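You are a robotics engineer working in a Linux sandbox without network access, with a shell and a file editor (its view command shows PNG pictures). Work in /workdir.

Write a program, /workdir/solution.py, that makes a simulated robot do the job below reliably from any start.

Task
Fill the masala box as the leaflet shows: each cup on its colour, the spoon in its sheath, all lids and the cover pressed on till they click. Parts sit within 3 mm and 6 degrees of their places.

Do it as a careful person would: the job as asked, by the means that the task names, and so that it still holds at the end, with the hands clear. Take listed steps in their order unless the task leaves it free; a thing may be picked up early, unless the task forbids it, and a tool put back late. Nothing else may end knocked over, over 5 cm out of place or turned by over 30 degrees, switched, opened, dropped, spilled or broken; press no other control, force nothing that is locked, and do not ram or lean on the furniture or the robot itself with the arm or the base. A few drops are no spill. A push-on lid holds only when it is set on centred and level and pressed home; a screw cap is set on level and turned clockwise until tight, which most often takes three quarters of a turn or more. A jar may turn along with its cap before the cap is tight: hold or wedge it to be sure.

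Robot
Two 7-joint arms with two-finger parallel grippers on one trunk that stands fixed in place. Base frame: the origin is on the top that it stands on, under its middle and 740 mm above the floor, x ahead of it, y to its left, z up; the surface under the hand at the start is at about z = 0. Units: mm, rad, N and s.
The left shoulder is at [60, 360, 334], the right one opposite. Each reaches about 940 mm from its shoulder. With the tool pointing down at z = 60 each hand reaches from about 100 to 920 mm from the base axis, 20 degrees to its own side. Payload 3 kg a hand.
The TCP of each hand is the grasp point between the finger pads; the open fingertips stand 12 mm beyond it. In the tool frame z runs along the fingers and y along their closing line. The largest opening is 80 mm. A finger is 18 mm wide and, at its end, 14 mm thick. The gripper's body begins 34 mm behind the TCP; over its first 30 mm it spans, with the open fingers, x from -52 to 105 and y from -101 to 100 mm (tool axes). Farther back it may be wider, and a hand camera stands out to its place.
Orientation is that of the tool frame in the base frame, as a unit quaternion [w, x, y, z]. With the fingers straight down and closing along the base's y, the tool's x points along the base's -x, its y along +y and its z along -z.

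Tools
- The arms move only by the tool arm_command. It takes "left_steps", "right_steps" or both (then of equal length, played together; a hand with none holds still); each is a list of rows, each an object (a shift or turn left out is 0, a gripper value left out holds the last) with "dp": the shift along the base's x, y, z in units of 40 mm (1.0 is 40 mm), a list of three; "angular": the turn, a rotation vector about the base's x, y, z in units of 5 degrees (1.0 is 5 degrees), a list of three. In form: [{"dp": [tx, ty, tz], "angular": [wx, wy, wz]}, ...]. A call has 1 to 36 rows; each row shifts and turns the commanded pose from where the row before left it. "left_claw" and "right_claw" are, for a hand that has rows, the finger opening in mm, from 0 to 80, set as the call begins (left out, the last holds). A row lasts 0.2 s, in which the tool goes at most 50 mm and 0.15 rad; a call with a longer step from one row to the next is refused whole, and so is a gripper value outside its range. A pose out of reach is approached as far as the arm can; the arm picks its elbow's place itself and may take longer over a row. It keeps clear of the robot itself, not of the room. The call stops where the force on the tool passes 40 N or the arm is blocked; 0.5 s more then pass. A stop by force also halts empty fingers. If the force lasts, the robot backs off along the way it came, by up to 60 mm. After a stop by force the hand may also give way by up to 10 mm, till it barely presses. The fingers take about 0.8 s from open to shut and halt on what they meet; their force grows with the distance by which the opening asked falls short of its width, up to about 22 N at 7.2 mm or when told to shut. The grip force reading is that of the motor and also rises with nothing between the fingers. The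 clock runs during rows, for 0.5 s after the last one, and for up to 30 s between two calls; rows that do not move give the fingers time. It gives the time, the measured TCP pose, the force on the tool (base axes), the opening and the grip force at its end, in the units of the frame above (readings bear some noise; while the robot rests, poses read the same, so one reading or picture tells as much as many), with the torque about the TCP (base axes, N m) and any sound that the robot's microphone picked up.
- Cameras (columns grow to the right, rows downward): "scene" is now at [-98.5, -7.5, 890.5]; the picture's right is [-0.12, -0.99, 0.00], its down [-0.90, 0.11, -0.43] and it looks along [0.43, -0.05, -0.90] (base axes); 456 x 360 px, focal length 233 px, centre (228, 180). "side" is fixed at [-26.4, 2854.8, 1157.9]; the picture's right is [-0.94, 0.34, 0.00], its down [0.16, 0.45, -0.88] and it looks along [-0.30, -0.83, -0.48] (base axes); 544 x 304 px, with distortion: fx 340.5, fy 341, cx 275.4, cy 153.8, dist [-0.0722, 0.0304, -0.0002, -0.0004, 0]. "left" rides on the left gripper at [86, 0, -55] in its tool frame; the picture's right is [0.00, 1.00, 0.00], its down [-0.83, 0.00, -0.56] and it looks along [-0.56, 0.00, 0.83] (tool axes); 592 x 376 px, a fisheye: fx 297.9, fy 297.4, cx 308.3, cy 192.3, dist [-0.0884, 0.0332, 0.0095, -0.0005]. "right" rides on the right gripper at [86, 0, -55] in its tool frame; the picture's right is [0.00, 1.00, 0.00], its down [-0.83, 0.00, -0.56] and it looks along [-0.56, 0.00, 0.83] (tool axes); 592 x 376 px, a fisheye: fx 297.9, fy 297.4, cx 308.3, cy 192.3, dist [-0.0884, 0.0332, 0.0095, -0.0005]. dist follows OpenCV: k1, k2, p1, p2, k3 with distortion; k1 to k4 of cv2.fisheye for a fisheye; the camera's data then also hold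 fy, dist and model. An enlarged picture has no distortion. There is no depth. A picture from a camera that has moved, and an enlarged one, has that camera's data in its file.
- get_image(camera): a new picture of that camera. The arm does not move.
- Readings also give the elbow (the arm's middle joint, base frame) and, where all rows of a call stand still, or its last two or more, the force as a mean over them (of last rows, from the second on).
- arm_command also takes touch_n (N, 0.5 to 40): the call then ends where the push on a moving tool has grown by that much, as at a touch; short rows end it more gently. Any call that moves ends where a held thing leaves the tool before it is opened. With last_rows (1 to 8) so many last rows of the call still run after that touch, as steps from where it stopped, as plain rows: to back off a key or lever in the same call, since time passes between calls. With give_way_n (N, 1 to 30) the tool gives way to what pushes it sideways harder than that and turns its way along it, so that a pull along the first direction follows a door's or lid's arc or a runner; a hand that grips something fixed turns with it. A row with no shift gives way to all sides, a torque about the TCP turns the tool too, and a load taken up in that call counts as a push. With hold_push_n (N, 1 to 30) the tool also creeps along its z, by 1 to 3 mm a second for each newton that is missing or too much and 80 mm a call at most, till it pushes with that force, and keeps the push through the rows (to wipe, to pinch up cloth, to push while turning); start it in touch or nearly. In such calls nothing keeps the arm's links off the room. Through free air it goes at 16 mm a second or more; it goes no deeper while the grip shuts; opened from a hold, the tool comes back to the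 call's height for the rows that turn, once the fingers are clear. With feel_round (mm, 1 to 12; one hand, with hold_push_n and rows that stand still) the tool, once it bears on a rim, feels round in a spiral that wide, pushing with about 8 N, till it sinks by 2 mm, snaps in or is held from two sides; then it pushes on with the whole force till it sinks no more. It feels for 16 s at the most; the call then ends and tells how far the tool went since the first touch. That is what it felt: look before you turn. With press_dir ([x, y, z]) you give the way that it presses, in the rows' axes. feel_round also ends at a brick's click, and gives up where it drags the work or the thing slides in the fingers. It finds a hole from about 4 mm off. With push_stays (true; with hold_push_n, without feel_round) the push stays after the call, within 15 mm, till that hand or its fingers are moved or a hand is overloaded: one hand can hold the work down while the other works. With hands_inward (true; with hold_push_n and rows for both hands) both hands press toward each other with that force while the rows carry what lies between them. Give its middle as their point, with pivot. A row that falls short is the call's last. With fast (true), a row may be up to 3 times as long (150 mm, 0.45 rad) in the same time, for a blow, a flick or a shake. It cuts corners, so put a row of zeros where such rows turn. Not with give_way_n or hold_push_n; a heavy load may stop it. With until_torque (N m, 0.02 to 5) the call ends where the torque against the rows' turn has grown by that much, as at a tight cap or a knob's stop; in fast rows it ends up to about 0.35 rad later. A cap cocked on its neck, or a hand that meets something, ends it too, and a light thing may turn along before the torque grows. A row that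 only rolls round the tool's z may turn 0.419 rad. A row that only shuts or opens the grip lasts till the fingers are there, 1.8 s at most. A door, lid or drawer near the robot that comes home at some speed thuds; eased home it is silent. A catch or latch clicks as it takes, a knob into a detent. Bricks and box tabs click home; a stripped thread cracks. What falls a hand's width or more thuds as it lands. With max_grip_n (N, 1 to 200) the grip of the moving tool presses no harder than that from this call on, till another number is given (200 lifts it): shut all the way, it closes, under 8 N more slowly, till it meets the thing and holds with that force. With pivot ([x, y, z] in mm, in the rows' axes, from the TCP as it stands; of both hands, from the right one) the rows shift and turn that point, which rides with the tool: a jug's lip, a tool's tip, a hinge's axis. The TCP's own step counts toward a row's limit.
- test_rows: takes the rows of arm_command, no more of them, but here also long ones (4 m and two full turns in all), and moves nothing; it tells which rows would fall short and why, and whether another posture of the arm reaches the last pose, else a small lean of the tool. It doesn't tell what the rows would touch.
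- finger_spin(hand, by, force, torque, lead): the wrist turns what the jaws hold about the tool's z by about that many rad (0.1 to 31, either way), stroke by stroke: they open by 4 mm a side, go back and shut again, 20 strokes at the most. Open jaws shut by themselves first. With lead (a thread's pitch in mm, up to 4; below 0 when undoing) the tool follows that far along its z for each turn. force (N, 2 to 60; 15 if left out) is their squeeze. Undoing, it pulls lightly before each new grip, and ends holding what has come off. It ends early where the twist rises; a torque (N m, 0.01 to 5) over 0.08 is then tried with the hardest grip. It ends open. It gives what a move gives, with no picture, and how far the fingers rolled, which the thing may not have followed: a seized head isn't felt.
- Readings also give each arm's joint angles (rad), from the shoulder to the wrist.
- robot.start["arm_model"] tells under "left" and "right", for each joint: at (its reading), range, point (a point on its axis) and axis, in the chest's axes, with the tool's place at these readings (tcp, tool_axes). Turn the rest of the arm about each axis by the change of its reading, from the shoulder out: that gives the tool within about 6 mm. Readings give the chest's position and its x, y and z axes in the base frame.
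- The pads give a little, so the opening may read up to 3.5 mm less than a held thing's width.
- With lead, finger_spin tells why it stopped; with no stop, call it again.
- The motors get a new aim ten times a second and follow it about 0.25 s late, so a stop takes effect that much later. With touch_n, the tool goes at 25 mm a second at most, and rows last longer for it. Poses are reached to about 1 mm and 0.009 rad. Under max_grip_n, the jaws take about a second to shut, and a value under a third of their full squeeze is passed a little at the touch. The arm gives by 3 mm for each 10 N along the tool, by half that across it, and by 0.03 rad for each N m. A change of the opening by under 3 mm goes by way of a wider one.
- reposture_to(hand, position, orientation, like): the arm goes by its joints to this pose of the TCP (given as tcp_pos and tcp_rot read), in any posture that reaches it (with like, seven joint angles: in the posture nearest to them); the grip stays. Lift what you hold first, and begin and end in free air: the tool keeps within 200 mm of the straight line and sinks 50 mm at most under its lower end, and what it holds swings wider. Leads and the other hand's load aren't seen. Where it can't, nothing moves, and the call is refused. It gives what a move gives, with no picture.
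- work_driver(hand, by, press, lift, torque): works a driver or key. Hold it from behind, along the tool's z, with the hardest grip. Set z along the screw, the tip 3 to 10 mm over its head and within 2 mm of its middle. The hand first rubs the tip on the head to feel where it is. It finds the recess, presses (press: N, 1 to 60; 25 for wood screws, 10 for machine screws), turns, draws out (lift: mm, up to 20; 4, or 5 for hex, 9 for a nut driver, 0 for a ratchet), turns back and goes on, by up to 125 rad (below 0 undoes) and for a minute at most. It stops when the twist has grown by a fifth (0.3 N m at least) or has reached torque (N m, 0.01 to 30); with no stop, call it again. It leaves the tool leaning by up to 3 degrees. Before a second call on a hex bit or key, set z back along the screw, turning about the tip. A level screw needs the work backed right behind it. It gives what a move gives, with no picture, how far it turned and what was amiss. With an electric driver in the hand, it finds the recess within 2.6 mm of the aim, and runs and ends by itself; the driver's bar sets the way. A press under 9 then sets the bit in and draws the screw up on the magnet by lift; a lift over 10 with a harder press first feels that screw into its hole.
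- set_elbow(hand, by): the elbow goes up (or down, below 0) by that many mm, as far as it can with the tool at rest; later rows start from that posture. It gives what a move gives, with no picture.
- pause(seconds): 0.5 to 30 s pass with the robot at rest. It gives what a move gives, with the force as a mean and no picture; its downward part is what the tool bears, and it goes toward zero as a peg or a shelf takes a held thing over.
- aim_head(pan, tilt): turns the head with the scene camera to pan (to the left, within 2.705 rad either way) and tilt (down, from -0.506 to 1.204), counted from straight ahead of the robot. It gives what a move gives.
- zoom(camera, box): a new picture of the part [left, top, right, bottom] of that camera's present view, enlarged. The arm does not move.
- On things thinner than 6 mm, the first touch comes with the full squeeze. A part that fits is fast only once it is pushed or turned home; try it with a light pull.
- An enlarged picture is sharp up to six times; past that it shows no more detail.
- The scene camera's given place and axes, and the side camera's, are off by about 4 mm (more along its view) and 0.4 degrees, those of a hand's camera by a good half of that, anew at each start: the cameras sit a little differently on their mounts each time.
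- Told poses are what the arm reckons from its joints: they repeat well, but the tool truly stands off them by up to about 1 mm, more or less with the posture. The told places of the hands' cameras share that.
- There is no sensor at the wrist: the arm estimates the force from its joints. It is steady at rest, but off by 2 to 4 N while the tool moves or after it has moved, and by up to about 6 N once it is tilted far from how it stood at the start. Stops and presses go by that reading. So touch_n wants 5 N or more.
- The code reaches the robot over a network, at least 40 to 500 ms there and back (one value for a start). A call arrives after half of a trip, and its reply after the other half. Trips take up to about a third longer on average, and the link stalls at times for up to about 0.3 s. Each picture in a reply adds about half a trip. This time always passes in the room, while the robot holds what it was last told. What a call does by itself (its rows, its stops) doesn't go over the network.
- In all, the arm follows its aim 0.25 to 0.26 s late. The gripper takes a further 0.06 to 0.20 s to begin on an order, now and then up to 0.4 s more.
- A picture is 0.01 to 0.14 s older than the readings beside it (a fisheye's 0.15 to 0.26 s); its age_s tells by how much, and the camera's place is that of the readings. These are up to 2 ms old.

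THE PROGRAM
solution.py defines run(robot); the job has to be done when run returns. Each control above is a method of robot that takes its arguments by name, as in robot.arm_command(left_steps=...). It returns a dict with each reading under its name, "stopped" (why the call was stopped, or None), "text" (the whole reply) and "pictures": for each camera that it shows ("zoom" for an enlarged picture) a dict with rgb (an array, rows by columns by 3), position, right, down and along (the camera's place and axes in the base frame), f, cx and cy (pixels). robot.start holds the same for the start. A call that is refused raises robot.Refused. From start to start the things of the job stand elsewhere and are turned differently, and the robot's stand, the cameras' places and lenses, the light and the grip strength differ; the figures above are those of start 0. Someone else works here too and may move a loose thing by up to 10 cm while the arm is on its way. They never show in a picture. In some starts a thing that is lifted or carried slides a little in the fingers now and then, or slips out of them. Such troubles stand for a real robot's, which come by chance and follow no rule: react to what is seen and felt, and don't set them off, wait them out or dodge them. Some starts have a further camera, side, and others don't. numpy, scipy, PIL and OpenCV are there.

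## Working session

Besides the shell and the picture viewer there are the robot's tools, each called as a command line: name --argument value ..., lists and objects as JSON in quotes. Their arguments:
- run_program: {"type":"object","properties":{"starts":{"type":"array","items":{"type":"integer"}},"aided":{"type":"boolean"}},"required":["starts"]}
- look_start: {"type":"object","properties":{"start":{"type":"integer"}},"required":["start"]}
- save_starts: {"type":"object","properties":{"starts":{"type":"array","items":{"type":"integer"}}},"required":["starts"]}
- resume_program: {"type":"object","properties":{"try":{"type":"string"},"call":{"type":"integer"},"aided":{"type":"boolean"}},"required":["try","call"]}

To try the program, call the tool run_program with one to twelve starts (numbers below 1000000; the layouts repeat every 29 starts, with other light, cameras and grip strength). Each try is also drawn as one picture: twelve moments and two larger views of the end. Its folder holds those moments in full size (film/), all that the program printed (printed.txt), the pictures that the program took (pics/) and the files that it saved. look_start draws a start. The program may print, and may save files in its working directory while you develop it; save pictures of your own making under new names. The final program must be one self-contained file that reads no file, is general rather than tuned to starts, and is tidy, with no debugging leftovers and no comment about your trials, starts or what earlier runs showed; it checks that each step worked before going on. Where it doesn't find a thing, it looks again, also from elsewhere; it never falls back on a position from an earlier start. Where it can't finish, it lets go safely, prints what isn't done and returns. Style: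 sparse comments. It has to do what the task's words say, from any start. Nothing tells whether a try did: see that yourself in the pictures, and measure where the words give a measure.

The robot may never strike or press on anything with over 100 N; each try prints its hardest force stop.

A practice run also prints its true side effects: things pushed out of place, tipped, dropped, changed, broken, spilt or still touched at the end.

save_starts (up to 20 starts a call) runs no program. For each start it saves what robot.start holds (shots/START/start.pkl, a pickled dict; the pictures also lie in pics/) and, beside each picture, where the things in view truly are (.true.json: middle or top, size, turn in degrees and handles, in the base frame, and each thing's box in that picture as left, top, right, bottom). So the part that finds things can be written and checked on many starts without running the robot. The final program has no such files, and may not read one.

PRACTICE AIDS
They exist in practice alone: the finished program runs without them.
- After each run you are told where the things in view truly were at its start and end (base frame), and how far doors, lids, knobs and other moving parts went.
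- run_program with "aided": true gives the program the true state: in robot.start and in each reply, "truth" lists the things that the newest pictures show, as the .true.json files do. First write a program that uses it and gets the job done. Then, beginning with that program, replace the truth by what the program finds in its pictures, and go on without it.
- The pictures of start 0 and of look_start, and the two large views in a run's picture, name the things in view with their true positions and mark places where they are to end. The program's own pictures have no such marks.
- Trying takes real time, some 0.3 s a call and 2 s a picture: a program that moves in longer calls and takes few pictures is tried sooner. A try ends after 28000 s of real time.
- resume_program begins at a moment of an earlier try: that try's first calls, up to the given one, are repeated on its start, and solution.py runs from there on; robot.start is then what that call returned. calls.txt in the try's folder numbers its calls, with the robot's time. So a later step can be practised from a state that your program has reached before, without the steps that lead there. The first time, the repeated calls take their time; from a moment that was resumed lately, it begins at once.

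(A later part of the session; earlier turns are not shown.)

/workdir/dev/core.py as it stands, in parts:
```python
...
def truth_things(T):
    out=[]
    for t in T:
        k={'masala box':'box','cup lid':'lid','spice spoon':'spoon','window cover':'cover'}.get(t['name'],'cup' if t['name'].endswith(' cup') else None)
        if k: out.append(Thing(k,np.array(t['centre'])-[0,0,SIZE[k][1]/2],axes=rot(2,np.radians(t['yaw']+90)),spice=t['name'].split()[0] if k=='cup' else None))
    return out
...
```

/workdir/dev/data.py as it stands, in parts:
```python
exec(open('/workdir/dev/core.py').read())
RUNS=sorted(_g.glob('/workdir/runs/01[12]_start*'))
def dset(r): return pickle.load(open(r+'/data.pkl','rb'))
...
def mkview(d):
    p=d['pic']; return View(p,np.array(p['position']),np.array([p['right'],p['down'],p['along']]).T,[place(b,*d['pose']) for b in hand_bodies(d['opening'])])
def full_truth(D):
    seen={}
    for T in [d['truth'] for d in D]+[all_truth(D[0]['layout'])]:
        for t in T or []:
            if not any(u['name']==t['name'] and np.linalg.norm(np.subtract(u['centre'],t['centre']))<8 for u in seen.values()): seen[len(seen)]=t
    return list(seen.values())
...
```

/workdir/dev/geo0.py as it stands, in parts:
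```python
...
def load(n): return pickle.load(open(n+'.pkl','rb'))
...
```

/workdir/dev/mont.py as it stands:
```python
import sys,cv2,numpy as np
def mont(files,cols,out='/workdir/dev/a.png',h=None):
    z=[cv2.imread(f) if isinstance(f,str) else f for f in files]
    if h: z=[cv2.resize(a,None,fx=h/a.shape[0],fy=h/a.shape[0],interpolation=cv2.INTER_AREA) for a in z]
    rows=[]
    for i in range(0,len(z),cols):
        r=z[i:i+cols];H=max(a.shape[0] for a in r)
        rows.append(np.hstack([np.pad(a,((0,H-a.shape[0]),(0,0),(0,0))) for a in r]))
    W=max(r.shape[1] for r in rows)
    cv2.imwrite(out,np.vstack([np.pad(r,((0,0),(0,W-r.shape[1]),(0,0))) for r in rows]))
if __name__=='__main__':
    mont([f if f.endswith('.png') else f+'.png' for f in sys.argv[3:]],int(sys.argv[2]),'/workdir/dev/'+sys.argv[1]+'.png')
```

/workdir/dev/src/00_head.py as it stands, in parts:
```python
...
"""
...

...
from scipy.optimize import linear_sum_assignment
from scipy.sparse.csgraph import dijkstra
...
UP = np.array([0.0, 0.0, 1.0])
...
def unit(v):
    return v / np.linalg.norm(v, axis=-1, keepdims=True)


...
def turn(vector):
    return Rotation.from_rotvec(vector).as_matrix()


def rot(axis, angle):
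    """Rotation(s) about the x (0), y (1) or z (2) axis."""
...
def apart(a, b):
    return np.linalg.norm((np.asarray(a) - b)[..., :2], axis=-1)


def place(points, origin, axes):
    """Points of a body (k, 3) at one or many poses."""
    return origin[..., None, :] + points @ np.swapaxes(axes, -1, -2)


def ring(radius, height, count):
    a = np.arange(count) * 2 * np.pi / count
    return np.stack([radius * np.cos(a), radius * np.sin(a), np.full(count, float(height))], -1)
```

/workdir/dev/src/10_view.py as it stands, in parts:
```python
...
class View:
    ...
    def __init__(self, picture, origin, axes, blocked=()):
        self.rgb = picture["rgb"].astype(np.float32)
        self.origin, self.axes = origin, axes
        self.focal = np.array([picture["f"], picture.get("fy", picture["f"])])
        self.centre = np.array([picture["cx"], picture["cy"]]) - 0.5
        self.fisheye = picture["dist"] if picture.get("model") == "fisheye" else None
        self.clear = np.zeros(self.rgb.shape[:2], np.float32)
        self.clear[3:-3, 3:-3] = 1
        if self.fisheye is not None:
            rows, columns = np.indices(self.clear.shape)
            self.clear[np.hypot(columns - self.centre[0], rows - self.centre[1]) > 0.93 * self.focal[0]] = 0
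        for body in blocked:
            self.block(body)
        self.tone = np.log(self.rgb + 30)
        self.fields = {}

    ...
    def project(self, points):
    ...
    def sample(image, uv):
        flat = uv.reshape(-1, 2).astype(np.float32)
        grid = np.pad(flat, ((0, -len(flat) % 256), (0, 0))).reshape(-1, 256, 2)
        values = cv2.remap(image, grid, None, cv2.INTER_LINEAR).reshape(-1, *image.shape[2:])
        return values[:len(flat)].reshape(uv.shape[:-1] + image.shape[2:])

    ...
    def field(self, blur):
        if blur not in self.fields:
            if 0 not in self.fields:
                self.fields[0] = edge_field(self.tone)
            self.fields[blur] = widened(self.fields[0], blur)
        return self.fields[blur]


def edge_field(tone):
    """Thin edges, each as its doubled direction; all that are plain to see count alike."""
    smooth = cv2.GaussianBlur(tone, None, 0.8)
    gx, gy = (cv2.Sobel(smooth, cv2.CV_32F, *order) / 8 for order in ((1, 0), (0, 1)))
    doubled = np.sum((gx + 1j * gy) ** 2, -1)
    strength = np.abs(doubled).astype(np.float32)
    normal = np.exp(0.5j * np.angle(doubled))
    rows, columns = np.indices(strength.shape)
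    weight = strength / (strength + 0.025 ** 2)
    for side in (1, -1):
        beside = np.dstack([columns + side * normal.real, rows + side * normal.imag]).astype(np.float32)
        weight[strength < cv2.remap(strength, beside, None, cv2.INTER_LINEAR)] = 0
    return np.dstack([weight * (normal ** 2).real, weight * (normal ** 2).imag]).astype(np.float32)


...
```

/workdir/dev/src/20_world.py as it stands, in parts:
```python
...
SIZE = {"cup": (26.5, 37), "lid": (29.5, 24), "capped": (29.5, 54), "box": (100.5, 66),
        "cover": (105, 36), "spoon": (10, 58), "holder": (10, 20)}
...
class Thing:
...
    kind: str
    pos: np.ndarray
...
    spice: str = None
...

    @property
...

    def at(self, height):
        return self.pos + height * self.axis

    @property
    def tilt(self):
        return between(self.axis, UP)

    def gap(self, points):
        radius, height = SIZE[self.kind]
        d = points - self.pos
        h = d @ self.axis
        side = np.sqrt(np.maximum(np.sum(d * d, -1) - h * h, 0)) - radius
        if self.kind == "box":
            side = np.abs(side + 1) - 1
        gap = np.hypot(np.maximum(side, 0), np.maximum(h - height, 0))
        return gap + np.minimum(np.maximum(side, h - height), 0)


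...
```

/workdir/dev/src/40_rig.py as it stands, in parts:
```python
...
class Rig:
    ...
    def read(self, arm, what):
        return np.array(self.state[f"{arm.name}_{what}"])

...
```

```bash
cd /workdir; python3 - <<'E'
p='dev/src/20_world.py'; s=open(p).read()
s=s.replace('''    """A round thing, told by the middle of its foot and its axis."""
    kind: str
    pos: np.ndarray
    axis: np.ndarray = field(default_factory=UP.copy)
    yaw: float = 0.0
    spice: str = None
    placed: bool = False

''','''    """A round thing, told by the middle of its foot and its axes."""
    kind: str
    pos: np.ndarray
    axes: np.ndarray = field(default_factory=lambda: np.eye(3))
    spice: str = None
    score: float = 0.0

    @property
    def axis(self):
        return self.axes[:, 2]

''')
open(p,'w').write(s)
p='dev/src/00_head.py'; s=open(p).read()
s=s.replace("from dataclasses import dataclass, field","from dataclasses import dataclass, field, replace")
open(p,'w').write(s)
p='dev/core.py'; s=open(p).read()
s=s.replace("yaw=np.radians(t['yaw'])","axes=rot(2,np.radians(t['yaw']+90))")
open(p,'w').write(s)
E
cat > dev/src/22_fit.py <<'E'
# ---------------------------------------------------------------- fitting shapes to pictures

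ALL, NEAR, FAR = 0, 1, -1


def circle(radius, height, count, side=ALL, middle=(0, 0)):
    """Rows of point, tangent, outward normal and the side from which it is seen."""
    out = ring(1, 0, count)
    return np.hstack([ring(radius, height, count) + [*middle, 0], np.cross(UP, out), out, np.full((count, 1), side)])


SHAPES = {
    "cup": np.vstack([circle(24.4, 37, 48), circle(26.2, 37, 48), circle(26.5, 27, 24, NEAR),
                      circle(26.5, 12, 24, NEAR), circle(24.4, 30, 24, FAR)]),
    "lid": np.vstack([circle(24.4, 9.6, 48), circle(28.6, 9.6, 48), circle(29.5, 0, 16, NEAR), circle(6.6, 23.5, 20)]),
    "cover": np.vstack([circle(94, 11, 72), circle(103, 11, 72), circle(13, 33, 16)]),
}


def outline(view, shape, pos, axes):
    """Where the points of a shape lie in the picture, their normals there, and how well each is seen."""
    points = place(shape[:, :3], pos, axes)
    uv = view.project(points)
    along = unit(view.project(place(shape[:, :3] + shape[:, 3:6] / 4, pos, axes)) - uv)
    facing = np.sum(unit(view.origin - points) * (shape[:, 6:9] @ np.swapaxes(axes, -1, -2)), -1)
    seen = np.where(shape[:, 9] == ALL, 1, np.clip(6 * facing * shape[:, 9] - 0.6, 0, 1))
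    return uv, along[..., ::-1] * [1, -1], seen


def agreement(view, shape, pos, axes, blur):
    """The share of a shape that lies on edges."""
    uv, normal, seen = outline(view, shape, pos, axes)
    shown = seen * view.sample(view.clear, uv)
    edge = view.sample(view.field(blur), uv)
    x, y = normal[..., 0], normal[..., 1]
    match = edge[..., 0] * (x * x - y * y) + edge[..., 1] * 2 * x * y
    return np.sum(shown * match, -1) / np.maximum(shown.sum(-1), 0.45 * seen.sum(-1))


def moved(thing, change, basis):
    """Poses that differ from a thing's by shifts and turns, about a point high on its axis."""
    pivot = 0.75 * SIZE[thing.kind][1] if thing.kind in ("cup", "capped", "box") else 10
    axes = turn(change[..., 3:] @ basis.T) @ thing.axes
    return thing.at(pivot) + change[..., :3] @ basis.T - pivot * axes[..., 2], axes


def search(view, thing, leeway, shape=None, basis=np.eye(3), count=240):
    """The best pose within a leeway (three shifts, three turns), by keeping and varying good guesses."""
    shape = SHAPES[thing.kind] if shape is None else shape
    random, leeway = np.random.default_rng(0), np.asarray(leeway, float)
    pixel, radius = view.pixel(thing.pos), SIZE[thing.kind][0]
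    tries = random.uniform(-1, 1, (3 * count, 6)) * leeway
    tries[::3, 3:5] = 0
    blur = 2.0 ** np.clip(np.round(np.log2(max(leeway[:2].max(), radius * leeway[5]) / pixel / 4)), 1, 4)
    for step in range(int(np.log2(blur)) * 2 + 4):
        width = max(blur / 2 ** (step // 2), 1.0)
        score = agreement(view, shape, *moved(thing, tries, basis), width)
        best = tries[np.argsort(-score)[:count // 16]]
        reach = blur * pixel * 0.72 ** step * np.array([0.8, 0.8, 0.8, 2.5 / radius, 2.5 / radius, 1 / radius])
        change = random.normal(size=(count, 6)) * np.minimum(reach, leeway / 2)
        sight = unit(thing.pos - view.origin) @ basis * (leeway[:3] > 0)
        change[:, :3] += random.normal(size=(count, 1)) * sight * min(4 * reach[0], leeway[2] / 2)
        tries = np.clip(np.vstack([best, np.tile(best, (16, 1)) + change]), -leeway, leeway)
    pos, axes = moved(thing, best[0], basis)
    return replace(thing, pos=pos, axes=axes, score=score.max())


def edges_near(view, uv, normal, reach):
    """For each point, the offset along its normal of the likeliest edge, and that edge's weight."""
    offsets = np.arange(-reach - 2, reach + 2.01, 0.25)
    lines = uv[:, None, None] + normal[:, None, None] * offsets[:, None, None] \
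        + normal[:, None, None, ::-1] * [1, -1] * np.array([-1.0, 0, 1])[:, None]
    profile = view.sample(view.rgb, lines).mean(2)
    slope = np.linalg.norm(gaussian_filter1d(profile, 2.6, axis=1, order=1), axis=-1) * 4
    left, middle, right = slope[:, :-2], slope[:, 1:-1], slope[:, 2:]
    weight = ((middle > left) & (middle >= right)) * middle ** 2 / (middle ** 2 + (4 + 0.04 * profile.mean((1, 2))[:, None]) ** 2)
    weight *= np.abs(offsets[1:-1]) <= reach
    pick = np.arange(len(uv)), np.argmax(weight * np.sqrt(middle) * np.exp(-(offsets[1:-1] / reach) ** 2), 1)
    shift = 0.125 * (left - right)[pick] / ((left - 2 * middle + right)[pick] - 1e-6)
    return offsets[1:-1][pick[1]] + np.clip(shift, -0.25, 0.25), weight[pick]


def adjust(scene, spread, start=None):
    """Least squares on edges. scene(x) lists (view, shape, pos, axes); x has this spread about zero."""
    spread = np.asarray(spread, float)
    free = np.diag(spread)[spread > 0]
    x = np.zeros(len(free))
    for reach in (3.0, 2.0, 1.5, 1.5):
        marks = []
        for view, *body in scene(x @ free):
            uv, normal, seen = outline(view, *body)
            offset, weight = edges_near(view, uv, normal, reach)
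            marks.append((uv + offset[:, None] * normal, normal, weight * seen * view.sample(view.clear, uv)))
        target, normal, weight = map(np.concatenate, zip(*marks))

        def misses(at):
            uv = [view.project(place(shape[:, :3], pos, axes)) for view, shape, pos, axes in scene(at @ free)]
            return np.sum((np.concatenate(uv) - target) * normal, -1)

        miss = misses(x)
        slope = np.stack([misses(x + step) - miss for step in np.eye(len(x)) * 0.01], 1) * 100
        change = np.zeros(len(x))
        for scale in (reach / 2, reach / 3, reach / 4):
            w = weight / (1 + ((miss + slope @ change) / scale) ** 2)
            change = np.linalg.solve(slope.T * w @ slope + np.eye(len(x)), -slope.T * w @ miss - x)
        x += change
    return x @ free


def refine(view, thing, spread, shape=None, basis=np.eye(3)):
    shape = SHAPES[thing.kind] if shape is None else shape
    pos, axes = moved(thing, adjust(lambda x: [(view, shape, *moved(thing, x, basis))], spread), basis)
    return replace(thing, pos=pos, axes=axes, score=agreement(view, shape, pos, axes, 1.0))


E
sed -i 's/^from scipy.optimize import/from scipy.ndimage import gaussian_filter1d\nfrom scipy.optimize import/' dev/src/00_head.py
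sed -i 's/^def spread(edges, blur)/def widened(edges, blur)/; s/self.fields\[blur\] = spread(/self.fields[blur] = widened(/' dev/src/10_view.py
cat >> dev/data.py <<'E'
sys.path.insert(0,'/workdir/dev')
from mont import mont
def draw(v,t,shape=None,k=1,im=None,col=(0,255,0)):
    if im is None: im=cv2.resize(v.rgb[...,::-1].astype('u1'),None,fx=k,fy=k,interpolation=cv2.INTER_CUBIC)
    uv,n,seen=outline(v,SHAPES[t.kind] if shape is None else shape,t.pos,t.axes); ok=v.sample(v.clear,uv)>.5
    for p,s,o in zip(uv,seen,ok):
        if s>.3: cv2.circle(im,tuple((((p+.5)*k-.5)*8).round().astype(int).tolist()),8,col if o else (0,0,255),-1,cv2.LINE_AA,3)
    return im
def crop(im,c,h):
    c=np.round(c).astype(int); return np.pad(im,((h,h),(h,h),(0,0)))[max(c[1],0):max(c[1],0)+2*h,max(c[0],0):max(c[0],0)+2*h]
E
cat > dev/t9.py <<'E'
exec(open('/workdir/dev/data.py').read())
kind=sys.argv[1]; ims=[]; FIT=[]
for r in RUNS:
    D=dset(r); T=full_truth(D)
    for d in D:
        if d['tag']!='zoom' or d['thing'][0]!=kind: continue
        v=mkview(d); t0=time.time(); t=Thing(kind,d['thing'][1]+[3,-2,0]); t.pos[2]=6
        tt=min(T,key=lambda u:apart(u['centre'],t.pos))
        a=search(v,t,[10,10,9,.5,.5,0] if kind!='cover' else [10,10,9,.15,.15,0]); b=refine(v,a,[3,3,3,.1,.1,0])
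        c=b.at(SIZE[kind][1]/2)
        print(r[-3:],d['arm'][0],d['thing'][2],'true tilt',tt['tilt'],'fit %.1f %.1f'%(np.degrees(a.tilt),np.degrees(b.tilt)),'err',c-tt['centre'],'moved',b.pos-a.pos,'score %.2f %.2f'%(a.score,b.score),'%.2fs'%(time.time()-t0))
        ims.append(crop(draw(v,b),v.project(b.at(20)),150)); FIT.append((v,b))
mont(ims[:30],6)
E
python3 dev/t9.py cup
```

```text
116 l coriander true tilt 18 fit 22.8 22.0 err [ 0.83  0.82 -0.46] moved [-0.37  0.09 -0.24] score 0.33 0.33 0.58s
116 l fenugreek true tilt 0 fit 30.2 28.4 err [ 1.73 -4.54 -2.45] moved [-0.64  0.33 -0.98] score 0.65 0.63 0.78s
117 l chilli true tilt 17 fit 16.5 16.6 err [-3.34  0.71  1.98] moved [-0.14  0.91  0.65] score 0.77 0.78 0.35s
117 l pepper true tilt 0 fit 0.6 0.3 err [-3.39 -1.6   1.34] moved [-0.56 -0.3   0.77] score 0.66 0.65 0.40s
118 l coriander true tilt 19 fit 17.8 17.7 err [-0.27 -1.79  2.34] moved [-0.34 -0.31  0.92] score 0.58 0.58 0.53s
118 l fenugreek true tilt 0 fit 1.1 0.7 err [-1.73 -0.49  1.26] moved [-0.1  -0.47  0.35] score 0.66 0.64 0.65s
119 l pepper true tilt 18 fit 13.2 13.4 err [ 4.56  5.13 -3.64] moved [ 0.15 -0.4  -0.67] score 0.63 0.62 0.41s
119 l cardamom true tilt 18 fit 18.7 18.4 err [2.3  1.93 1.44] moved [ 0.35  0.19 -0.41] score 0.62 0.63 0.39s
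119 l fenugreek true tilt 0 fit 0.9 0.2 err [2.19 1.08 0.2 ] moved [-0.54  0.22  0.89] score 0.67 0.63 0.66s
120 l turmeric true tilt 25 fit 24.7 24.5 err [-0.08 -1.96  1.57] moved [ 0.07 -0.13 -0.18] score 0.62 0.61 0.35s
120 l chilli true tilt 16 fit 16.3 16.1 err [-1.24 -2.22  0.34] moved [-0.55  1.64  1.71] score 0.68 0.73 0.31s
120 l coriander true tilt 0 fit 0.2 0.2 err [-0.17 -1.3  -0.66] moved [ 0.04  0.08 -0.02] score 0.75 0.77 0.33s
122 l cardamom true tilt 19 fit 18.7 18.4 err [-1.96  3.15  0.71] moved [0.02 0.22 0.03] score 0.65 0.65 0.37s
122 l coriander true tilt 19 fit 18.1 18.5 err [-1.25  2.83  0.66] moved [-0.17  0.01  0.58] score 0.68 0.66 0.39s
122 l turmeric true tilt 0 fit 0.6 0.8 err [-1.7   2.79 -0.62] moved [-0.6   0.54  0.59] score 0.68 0.67 0.45s
125 l pepper true tilt 0 fit 0.7 0.8 err [-1.11 -2.93  0.79] moved [-0.02  0.44  0.21] score 0.71 0.71 0.72s
126 l salt true tilt 21 fit 20.2 20.3 err [ 0.26  0.4  -1.55] moved [ 0.04 -0.08 -0.5 ] score 0.62 0.64 0.60s
126 l coriander true tilt 0 fit 1.0 0.9 err [ 0.62  0.57 -0.75] moved [-0.42 -0.02  0.98] score 0.70 0.67 0.47s
127 l salt true tilt 0 fit 1.9 1.5 err [-0.27 -2.19 -3.13] moved [0.21 0.22 0.05] score 0.56 0.57 0.55s
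130 l pepper true tilt 28 fit 26.8 26.9 err [-3.16  0.33  2.72] moved [-0.04  0.28  0.3 ] score 0.51 0.51 0.70s
130 l salt true tilt 0 fit 0.8 0.8 err [-2.69 -0.41  0.61] moved [0.08 0.36 0.22] score 0.59 0.58 0.56s
137 l pepper true tilt 0 fit 2.1 0.4 err [ 1.14 -1.17  5.49] moved [-0.69  1.44  1.99] score 0.73 0.70 0.47s
138 l salt true tilt 22 fit 27.9 27.1 err [  4.37  -1.59 -11.01] moved [ 0.84 -1.01 -1.71] score 0.51 0.52 0.79s
138 l cardamom true tilt 0 fit 0.5 0.2 err [ 1.21 -1.07  2.02] moved [-0.35  0.01  0.37] score 0.69 0.69 0.66s
140 l cardamom true tilt 22 fit 22.2 22.1 err [0.22 0.41 1.13] moved [-0.1   0.27  1.  ] score 0.70 0.68 0.30s
140 l coriander true tilt 16 fit 15.7 16.0 err [0.64 0.31 0.07] moved [-0.54 -0.02  0.94] score 0.68 0.66 0.34s
140 l turmeric true tilt 0 fit 0.5 0.5 err [0.1  0.84 0.11] moved [-0.34  0.23  0.6 ] score 0.74 0.69 0.38s
143 l pepper true tilt 19 fit 15.1 18.7 err [-1.31 -0.57  0.  ] moved [-1.31 -1.69  2.89] score 0.64 0.64 0.56s
143 l salt true tilt 0 fit 0.9 0.5 err [-1.15 -0.52 -1.35] moved [-0.32  0.03 -0.26] score 0.63 0.62 0.36s
```

View /workdir/dev/a.png

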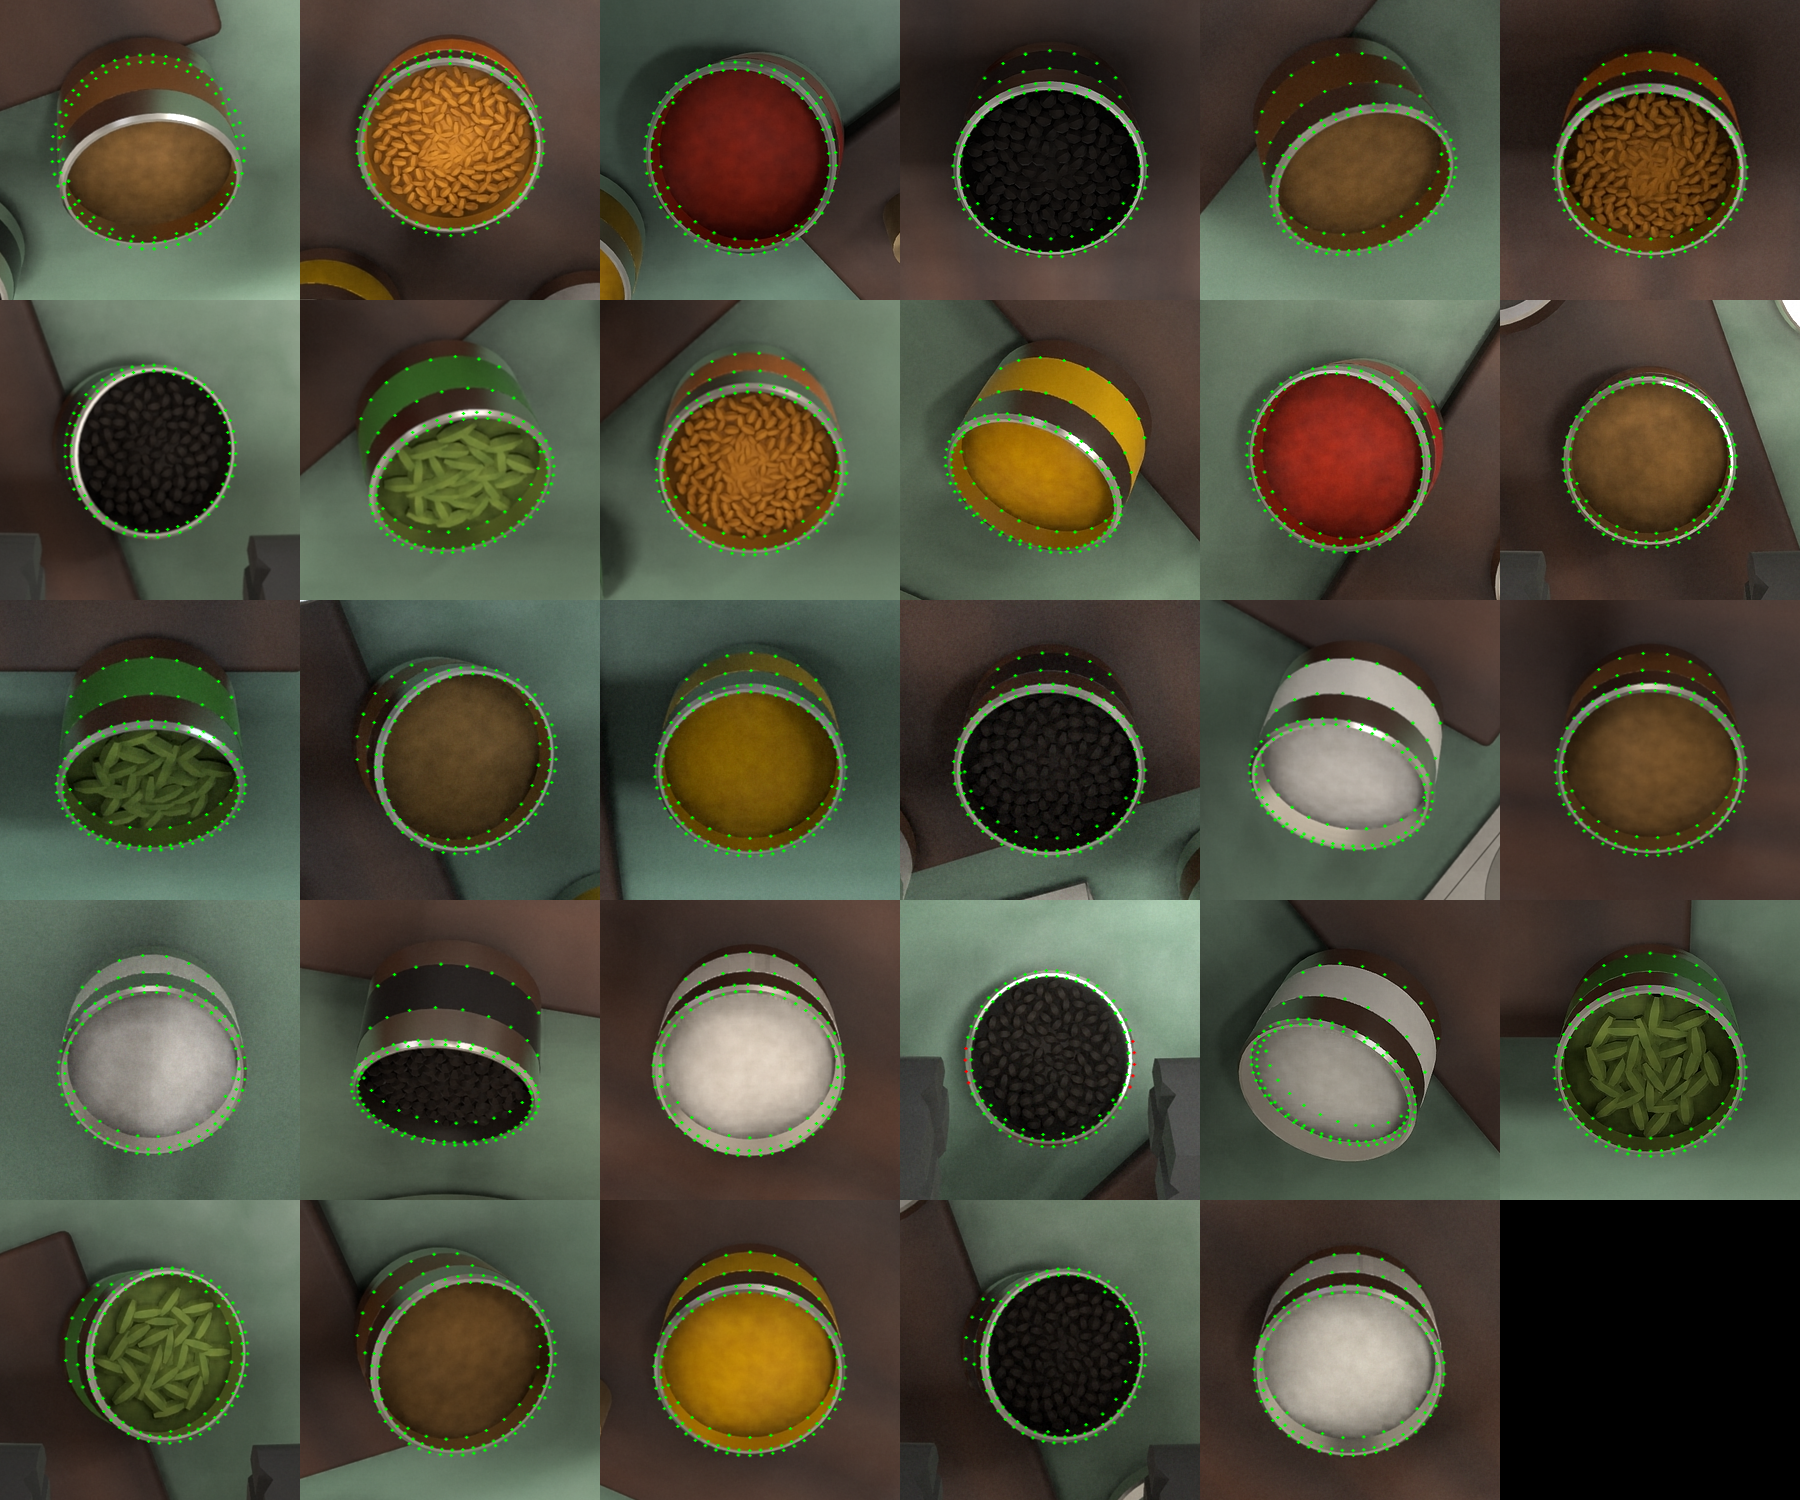

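```bash
cd /workdir; python3 - <<'E'
p='dev/src/10_view.py'; s=open(p).read()
s=s.replace("        self.tone = np.log(self.rgb + 30)\n","").replace("edge_field(self.tone)","edge_field(self.rgb)")
a=s.index('def edge_field'); b=s.index('def widened')
s=s[:a]+'''def edge_field(rgb):
    """Thin edges, each as its doubled direction; all that are plain to see count alike."""
    smooth = cv2.GaussianBlur(rgb, None, 0.8)
    gx, gy = (cv2.Sobel(smooth, cv2.CV_32F, *order) / 8 for order in ((1, 0), (0, 1)))
    doubled = np.sum((gx + 1j * gy) ** 2, -1)
    strength = np.abs(doubled)
    normal = np.exp(0.5j * np.angle(doubled))
    rows, columns = np.indices(strength.shape)
    weight = strength / (strength + (0.025 * (smooth.mean(-1) + 40)) ** 2)
    for side in (1, -1):
        beside = np.dstack([columns + side * normal.real, rows + side * normal.imag]).astype(np.float32)
        weight[strength < cv2.remap(strength, beside, None, cv2.INTER_LINEAR)] = 0
    return np.dstack([weight * (normal ** 2).real, weight * (normal ** 2).imag]).astype(np.float32)


def widened(edges, blur):
    return cv2.GaussianBlur(edges, None, blur) * np.float32(2.5 * blur)


'''
open(p,'w').write(s)
E
sed -i '/gaussian_filter1d/d' dev/src/00_head.py
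cat > dev/src/22_fit.py <<'E'
# ---------------------------------------------------------------- fitting shapes to pictures

ALL, NEAR, FAR = 0, 1, -1


def circle(radius, height, count, side=ALL, rounding=0.0, middle=(0, 0)):
    """Rows of point, tangent, outward normal, the side from which it is seen and its rounding."""
    out = ring(1, 0, count)
    return np.hstack([ring(radius, height, count) + [*middle, 0], np.cross(UP, out), out,
                      np.tile([side, rounding], (count, 1))])


SHAPES = {
    "cup": np.vstack([circle(24.4, 37, 40), circle(25.7, 36.3, 40, rounding=0.8), circle(26.5, 27, 24, NEAR),
                      circle(26.5, 12, 24, NEAR), circle(24.4, 30, 24, FAR)]),
    "lid": np.vstack([circle(24.4, 9.6, 40), circle(28.5, 8.8, 40, rounding=0.9), circle(29.5, 0, 16, NEAR),
                      circle(5.5, 22.5, 20, rounding=1.4)]),
    "cover": np.vstack([circle(94, 11, 72), circle(103, 10, 72, rounding=1), circle(11, 33, 16, rounding=2)]),
}


def outline(view, shape, pos, axes):
    """A shape's points, their normals across the line of sight, and how well each faces the camera."""
    points, along, out = (shape[:, k:k + 3] @ np.swapaxes(axes, -1, -2) for k in (0, 3, 6))
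    points = points + pos[..., None, :]
    sight = unit(view.origin - points)
    across = unit(np.cross(along, sight))
    facing = np.clip(6 * np.sum(sight * out, -1) * shape[:, 9] - 0.6, 0, 1)
    return points + shape[:, 10:] * across, across, np.where(shape[:, 9] == ALL, 1, facing)


def pull(view, points, across, blur):
    """For each point: how well it lies on an edge, how far off that edge is, and whether it is in view."""
    uv = view.project(points)
    step = view.project(points + across) - uv
    scale = np.linalg.norm(step, axis=-1)
    normal = step / scale[..., None]
    x, y = normal[..., 0], normal[..., 1]
    edge = view.sample(view.field(blur), uv + np.multiply.outer([-0.7 * blur, 0, 0.7 * blur], normal))
    behind, here, ahead = np.maximum(edge[..., 0] * (x * x - y * y) + edge[..., 1] * 2 * x * y, 0)
    offset = 2.4 * blur * (ahead - behind) / (behind + here + ahead + 0.05) / scale
    return np.minimum(here, 1), offset, view.sample(view.clear, uv)


def fit(view, thing, leeway, shape=None, basis=np.eye(3), starts=48):
    """The best pose near a thing's. The leeway is three shifts and three turns along the basis."""
    shape = SHAPES[thing.kind] if shape is None else shape
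    leeway, pixel = np.asarray(leeway, float), view.pixel(thing.pos)
    pivot = np.median(shape[:, 2])
    change = np.random.default_rng(0).uniform(-0.8, 0.8, (starts, 6))
    change[::3, 3:5] = change[0] = 0
    coarse = int(np.clip(np.round(np.log2(leeway[:2].max() / pixel / 4)), 1, 4))
    for blur in 2.0 ** np.r_[coarse:0:-1, 0]:
        for last in (False, False, False, False, True):
            axes = turn(change[:, 3:] * leeway[3:] @ basis.T) @ thing.axes
            middle = thing.at(pivot) + change[:, :3] * leeway[:3] @ basis.T
            points, across, seen = outline(view, shape, middle - pivot * axes[..., 2], axes)
            match, offset, clear = pull(view, points, across, blur)
            shown = seen * clear
            if last:
                break
            slope = np.concatenate([across @ basis, np.cross(points - middle[:, None], across) @ basis], -1) * leeway
            weighted = np.swapaxes(slope * (shown * match)[..., None], 1, 2) / (blur * pixel) ** 2
            firmness = weighted @ slope + np.eye(6)
            change += np.linalg.solve(firmness, weighted @ offset[..., None] - change[..., None])[..., 0]
            change = np.clip(change, -1.2, 1.2)
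        order = np.argsort(-np.sum(shown * (match - 0.3), 1))
        change = change[order[:max(len(order) // 2, 6)]]
    k = order[0]
    score = np.sum(shown[k] * match[k]) / max(shown[k].sum(), 0.45 * seen[k].sum())
    return replace(thing, pos=middle[k] - pivot * axes[k, :, 2], axes=axes[k], score=score)


E
python3 - <<'E'
p='/workdir/dev/data.py'; s=open(p).read()
s=s.replace("uv,n,seen=outline(v,SHAPES[t.kind] if shape is None else shape,t.pos,t.axes);","P,n,seen=outline(v,SHAPES[t.kind] if shape is None else shape,t.pos,t.axes); uv=v.project(P);")
open(p,'w').write(s)
E
cat > dev/t9.py <<'E'
exec(open('/workdir/dev/data.py').read())
kind=sys.argv[1]; ims=[]; FIT=[]; ER=[]
for r in RUNS:
    D=dset(r); T=full_truth(D)
    for d in D:
        if d['tag']!='zoom' or d['thing'][0]!=kind: continue
        v=mkview(d); v.field(1.0); t0=time.time(); t=Thing(kind,d['thing'][1]+[3,-2,0]); t.pos[2]=6
        tt=min(T,key=lambda u:apart(u['centre'],t.pos))
        b=fit(v,t,[14,14,9,.5,.5,0] if kind!='cover' else [14,14,9,.15,.15,0])
        c=b.at(SIZE[kind][1]/2); ER.append([*(c-tt['centre']),np.degrees(b.tilt)-tt['tilt'],b.score,time.time()-t0])
        if abs(ER[-1][3])>1.2 or '-v' in sys.argv: print(r[-3:],d['arm'][0],d['thing'][2],'true tilt',tt['tilt'],'fit %.1f'%(np.degrees(b.tilt)),'err',c-tt['centre'],'score %.2f'%(b.score))
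        ims.append(crop(draw(v,b),v.project(b.at(20)),150 if kind!='cover' else 200)); FIT.append((v,b))
print('mean',np.mean(ER,0),'std',np.std(ER,0),'min',np.min(ER,0),'max',np.max(ER,0))
mont(ims[:24],6 if kind!='cover' else 4)
pickle.dump([(v,b) for v,b in FIT],open(f'/tmp/fit_{kind}.pkl','wb'))
E
python3 dev/t9.py cup; python3 dev/t9.py cover -v; cp dev/a.png dev/b.png; python3 dev/t9.py lid
```

```text
120 l coriander true tilt 0 fit 11.8 err [  4.38  -3.16 -12.69] score 0.66
130 l salt true tilt 0 fit 1.2 err [-2.08 -1.52 -1.22] score 0.58
143 l salt true tilt 0 fit 2.1 err [ 0.71 -2.2  -4.71] score 0.56
mean [-0.21 -0.28 -0.69  1.04  0.68  0.11] std [1.69 1.66 3.18 2.08 0.07 0.04] min [ -3.26  -3.16 -12.69  -0.27   0.56   0.06] max [ 4.38  3.12  5.02 11.78  0.78  0.17]
117 r None true tilt 6 fit 6.4 err [2.17 1.44 3.69] score 0.75
118 r None true tilt 6 fit 6.8 err [-0.06 -0.29  1.34] score 0.74
120 r None true tilt 0 fit 0.5 err [ 1.53  2.64 -0.66] score 0.78
122 r None true tilt 1 fit 1.2 err [ 1.01 -0.32  1.9 ] score 0.72
125 r None true tilt 6 fit 6.3 err [  5.84   3.18 -14.64] score 0.55
127 r None true tilt 0 fit 0.3 err [0.03 1.66 1.83] score 0.77
137 r None true tilt 0 fit 0.6 err [2.71 2.18 2.  ] score 0.78
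143 r None true tilt 0 fit 0.6 err [-1.1  -0.34  0.87] score 0.77
mean [ 1.52  1.27 -0.46  0.48  0.73  0.12] std [2.01 1.33 5.48 0.2  0.07 0.04] min [ -1.1   -0.34 -14.64   0.2    0.55   0.03] max [5.84 3.18 3.69 0.85 0.78 0.16]
116 l None true tilt 13 fit 14.6 err [-1.12  1.71 -4.87] score 0.66
116 l None true tilt 0 fit 1.2 err [-1.65 -0.22 -5.63] score 0.74
119 l None true tilt 0 fit 6.8 err [ 1.65 -2.07 -1.76] score 0.58
120 l None true tilt 0 fit 7.2 err [-0.45 -2.57 -1.13] score 0.65
122 l None true tilt 0 fit 6.8 err [ 1.2   2.57 -2.45] score 0.64
126 l None true tilt 0 fit 6.3 err [ 0.71 -0.07 -2.66] score 0.58
127 l None true tilt 0 fit 6.7 err [ 1.29 -1.37 -3.12] score 0.61
130 l None true tilt 0 fit 6.3 err [-2.65 -0.94 -0.02] score 0.60
mean [-0.25 -0.68 -1.14  1.98  0.69  0.12] std [1.58 1.51 2.48 2.61 0.06 0.05] min [-3.89 -2.8  -5.74 -0.18  0.58  0.04] max [3.18 2.65 3.99 7.19 0.8  0.22]
```

View /workdir/dev/a.png

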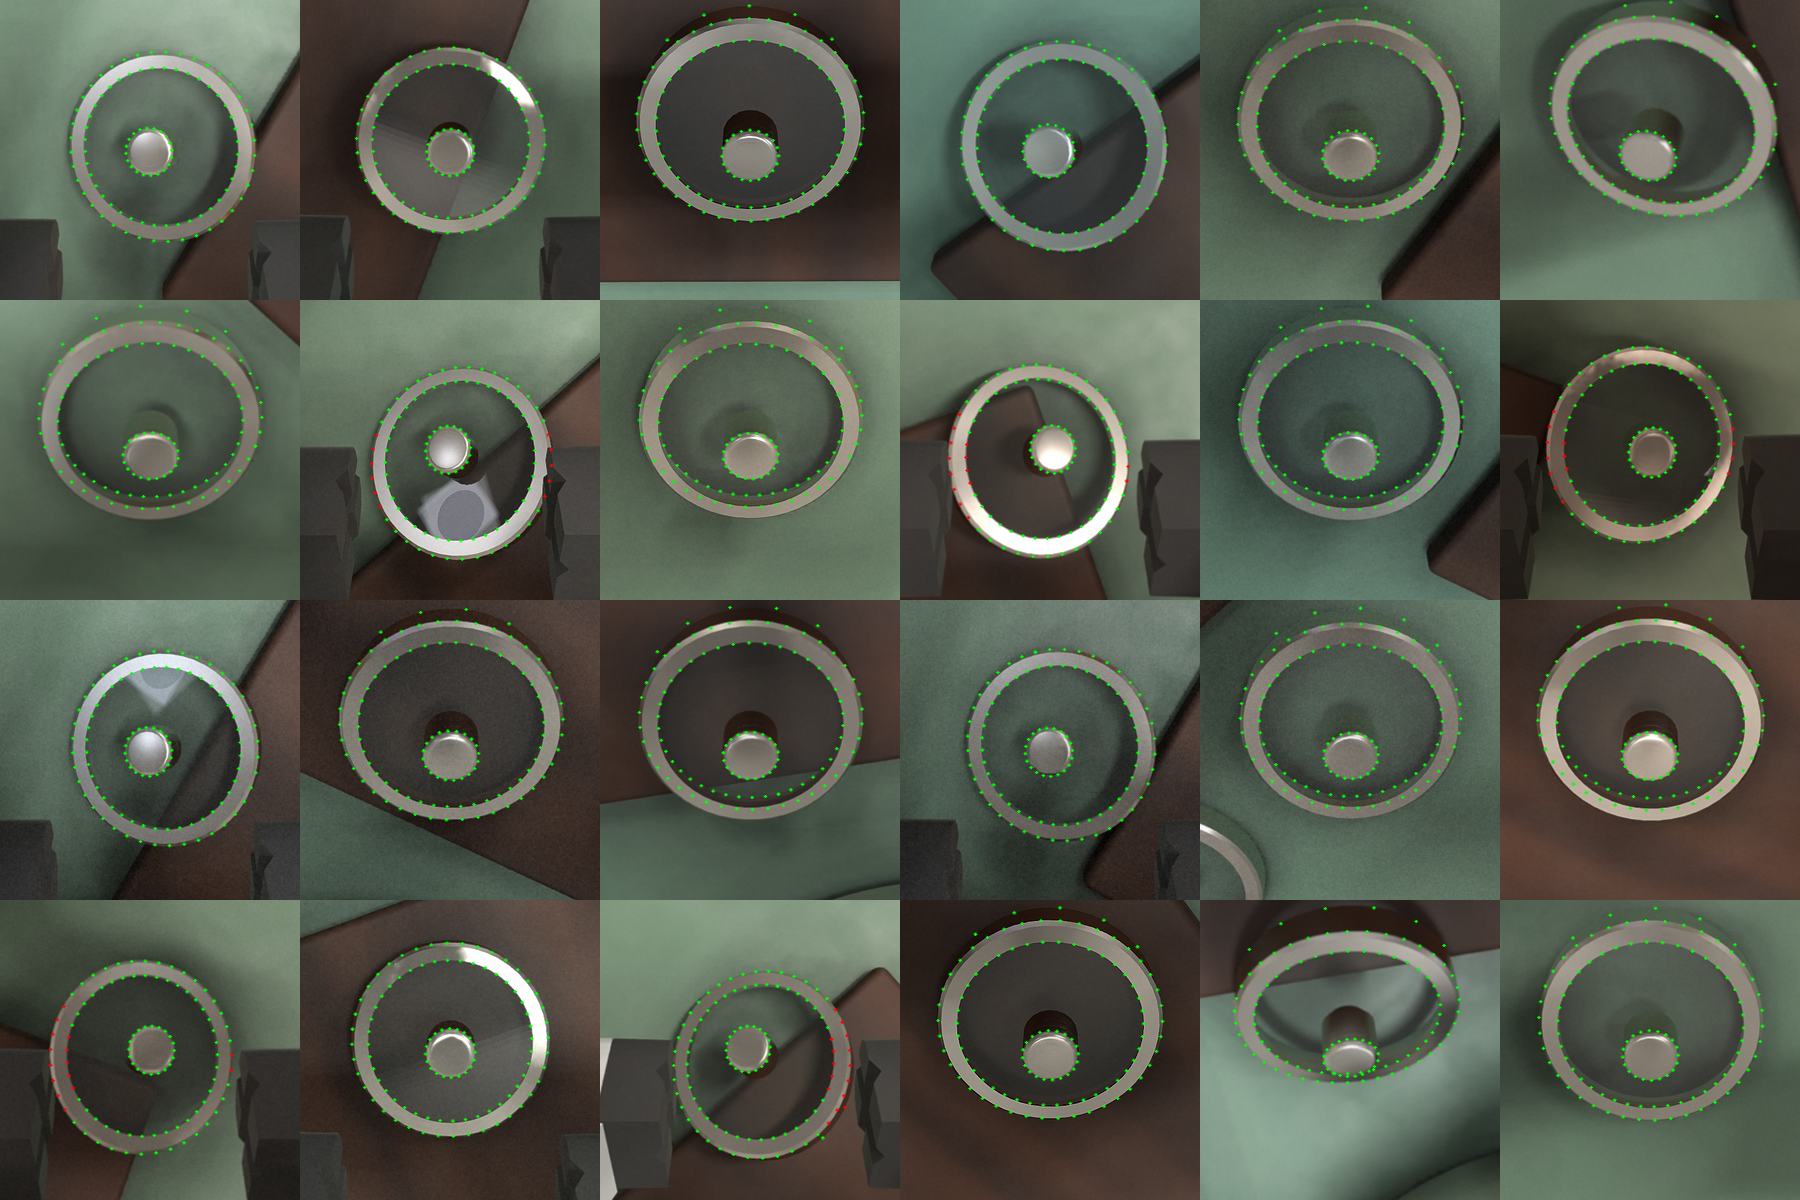

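```bash
cd /workdir; python3 - <<'E'
p='dev/src/22_fit.py'; s=open(p).read()
a=s.index('def fit(')
s=s[:a]+'''def fit(view, thing, leeway, shape=None, basis=np.eye(3), starts=40):
    """The best pose near a thing's. The leeway is three shifts and three turns along the basis."""
    shape = SHAPES[thing.kind] if shape is None else shape
    leeway, pixel = np.asarray(leeway, float), view.pixel(thing.pos)
    pivot, radius = np.median(shape[:, 2]), np.abs(shape[:, :2]).max()
    random = np.random.default_rng(0)
    change = random.uniform(-0.8, 0.8, (starts, 6))
    change[::3, 3:5] = change[0] = 0
    coarse = int(np.clip(np.round(np.log2(leeway[:2].max() / pixel / 4)), 1, 4))
    for blur in 2.0 ** np.r_[coarse:0:-1, 1, 0]:
        for last in (False, False, False, True):
            axes = turn(change[:, 3:] * leeway[3:] @ basis.T) @ thing.axes
            middle = thing.at(pivot) + change[:, :3] * leeway[:3] @ basis.T
            points, across, seen = outline(view, shape, middle - pivot * axes[..., 2], axes)
            match, offset, clear = pull(view, points, across, blur)
            shown = seen * clear
            if last:
                break
            slope = np.concatenate([across @ basis, np.cross(points - middle[:, None], across) @ basis], -1) * leeway
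            weighted = np.swapaxes(slope * (shown * match)[..., None], 1, 2) / (blur * pixel) ** 2
            firmness = weighted @ slope + np.eye(6)
            change += np.linalg.solve(firmness, weighted @ offset[..., None] - change[..., None])[..., 0]
            change = np.clip(change, -1.2, 1.2)
        best = np.argsort(-np.sum(shown * (match - 0.3), 1))[:starts // 4]
        # Rims have several edges side by side: jolt the good poses by about that spacing.
        jolt = np.linalg.solve(np.swapaxes(np.linalg.cholesky(firmness[best]), 1, 2), random.normal(size=(len(best), 6, 3)))
        jolt *= 0.9 * np.sqrt(np.sum(shown * match, 1))[best, None, None] / (blur * pixel) / 2
        change = np.vstack([change[best], *(change[best] + np.moveaxis(np.clip(jolt, -0.7, 0.7), 2, 0))])
    k = best[0]
    score = np.sum(shown[k] * match[k]) / max(shown[k].sum(), 0.45 * seen[k].sum())
    return replace(thing, pos=middle[k] - pivot * axes[k, :, 2], axes=axes[k], score=score)


'''
open(p,'w').write(s)
E
for k in cup cover lid; do python3 dev/t9.py $k; done
cat > dev/t10.py <<'E'
exec(open('/workdir/dev/data.py').read())
# edge evidence in the (r,h) plane, per sector
out=[]
for kind,(r0,r1,h0,h1) in dict(cup=(20,30,-2,40),lid=(20,32,-2,13),knob=(3,10,8,27),cover=(88,108,-3,16)).items():
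    F=pickle.load(open(f'/tmp/fit_{"lid" if kind=="knob" else kind}.pkl','rb'))
    R,H=np.meshgrid(np.arange(r0,r1,.1),np.arange(h1,h0,-.1)); acc=np.zeros(R.shape+(3,)); cnt=np.zeros(3)
    for v,t in F:
        if t.score<0.62: continue
        for o in ring(1,0,24):
            o=t.axes@o; P=t.pos+R[...,None]*o+H[...,None]*t.axis; s=unit(v.origin-t.at(10)-np.mean([r0,r1])*o); f=s@o
            ch=2 if f>0.25 else 0 if f<-0.25 else 1
            ac=np.broadcast_to(unit(np.cross(np.cross(t.axis,o),s)),P.shape)
            m,_,c=pull(v,P,ac,1.0); acc[...,ch]+=m*c; cnt[ch]+=c.mean()
    im=cv2.resize((acc/cnt*300).clip(0,255).astype('u1'),None,fx=2,fy=2)
    for r in range(r0,r1,2): cv2.line(im,(int((r-r0)*20),0),(int((r-r0)*20),8),(255,255,255)); cv2.putText(im,str(r),(int((r-r0)*20),20),0,.35,(255,255,255))
    for h in range(h1,h0,-2): cv2.line(im,(0,int((h1-h)*20)),(8,int((h1-h)*20)),(255,255,255)); cv2.putText(im,str(h),(10,int((h1-h)*20)+4),0,.35,(255,255,255))
    out.append(np.pad(im,((0,0),(0,10),(0,0)),constant_values=90))
mont(out,4)
E
python3 dev/t10.py
```

```text
130 l salt true tilt 0 fit 3.1 err [ -0.98  -4.98 -15.82] score 0.55
143 l salt true tilt 0 fit 1.9 err [ 0.53 -1.74 -3.62] score 0.57
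mean [-0.35 -0.29 -0.64  0.63  0.69  0.14] std [1.43 1.82 3.59 0.65 0.07 0.06] min [ -3.26  -4.98 -15.82  -0.45   0.55   0.08] max [2.48 3.12 5.03 3.15 0.79 0.26]
125 r None true tilt 6 fit 8.5 err [-0.74 -1.79  2.67] score 0.53
mean [0.64 0.65 1.76 0.76 0.73 0.09] std [1.31 1.44 1.22 0.69 0.08 0.03] min [-1.06 -1.79 -0.71  0.03  0.53  0.07] max [2.8  2.62 3.62 2.47 0.78 0.15]
116 l None true tilt 13 fit 14.7 err [-1.08  1.67 -5.05] score 0.66
mean [-0.22 -0.73 -0.96  0.56  0.72  0.14] std [1.57 1.52 2.5  0.4  0.04 0.06] min [-3.87 -2.81 -5.81 -0.18  0.65  0.08] max [3.19 2.64 4.03 1.72 0.8  0.3 ]/workdir/dev/t10.py:14: RuntimeWarning: invalid value encountered in divide
  im=cv2.resize((acc/cnt*300).clip(0,255).astype('u1'),None,fx=2,fy=2)
/workdir/dev/t10.py:14: RuntimeWarning: invalid value encountered in cast
  im=cv2.resize((acc/cnt*300).clip(0,255).astype('u1'),None,fx=2,fy=2)
```

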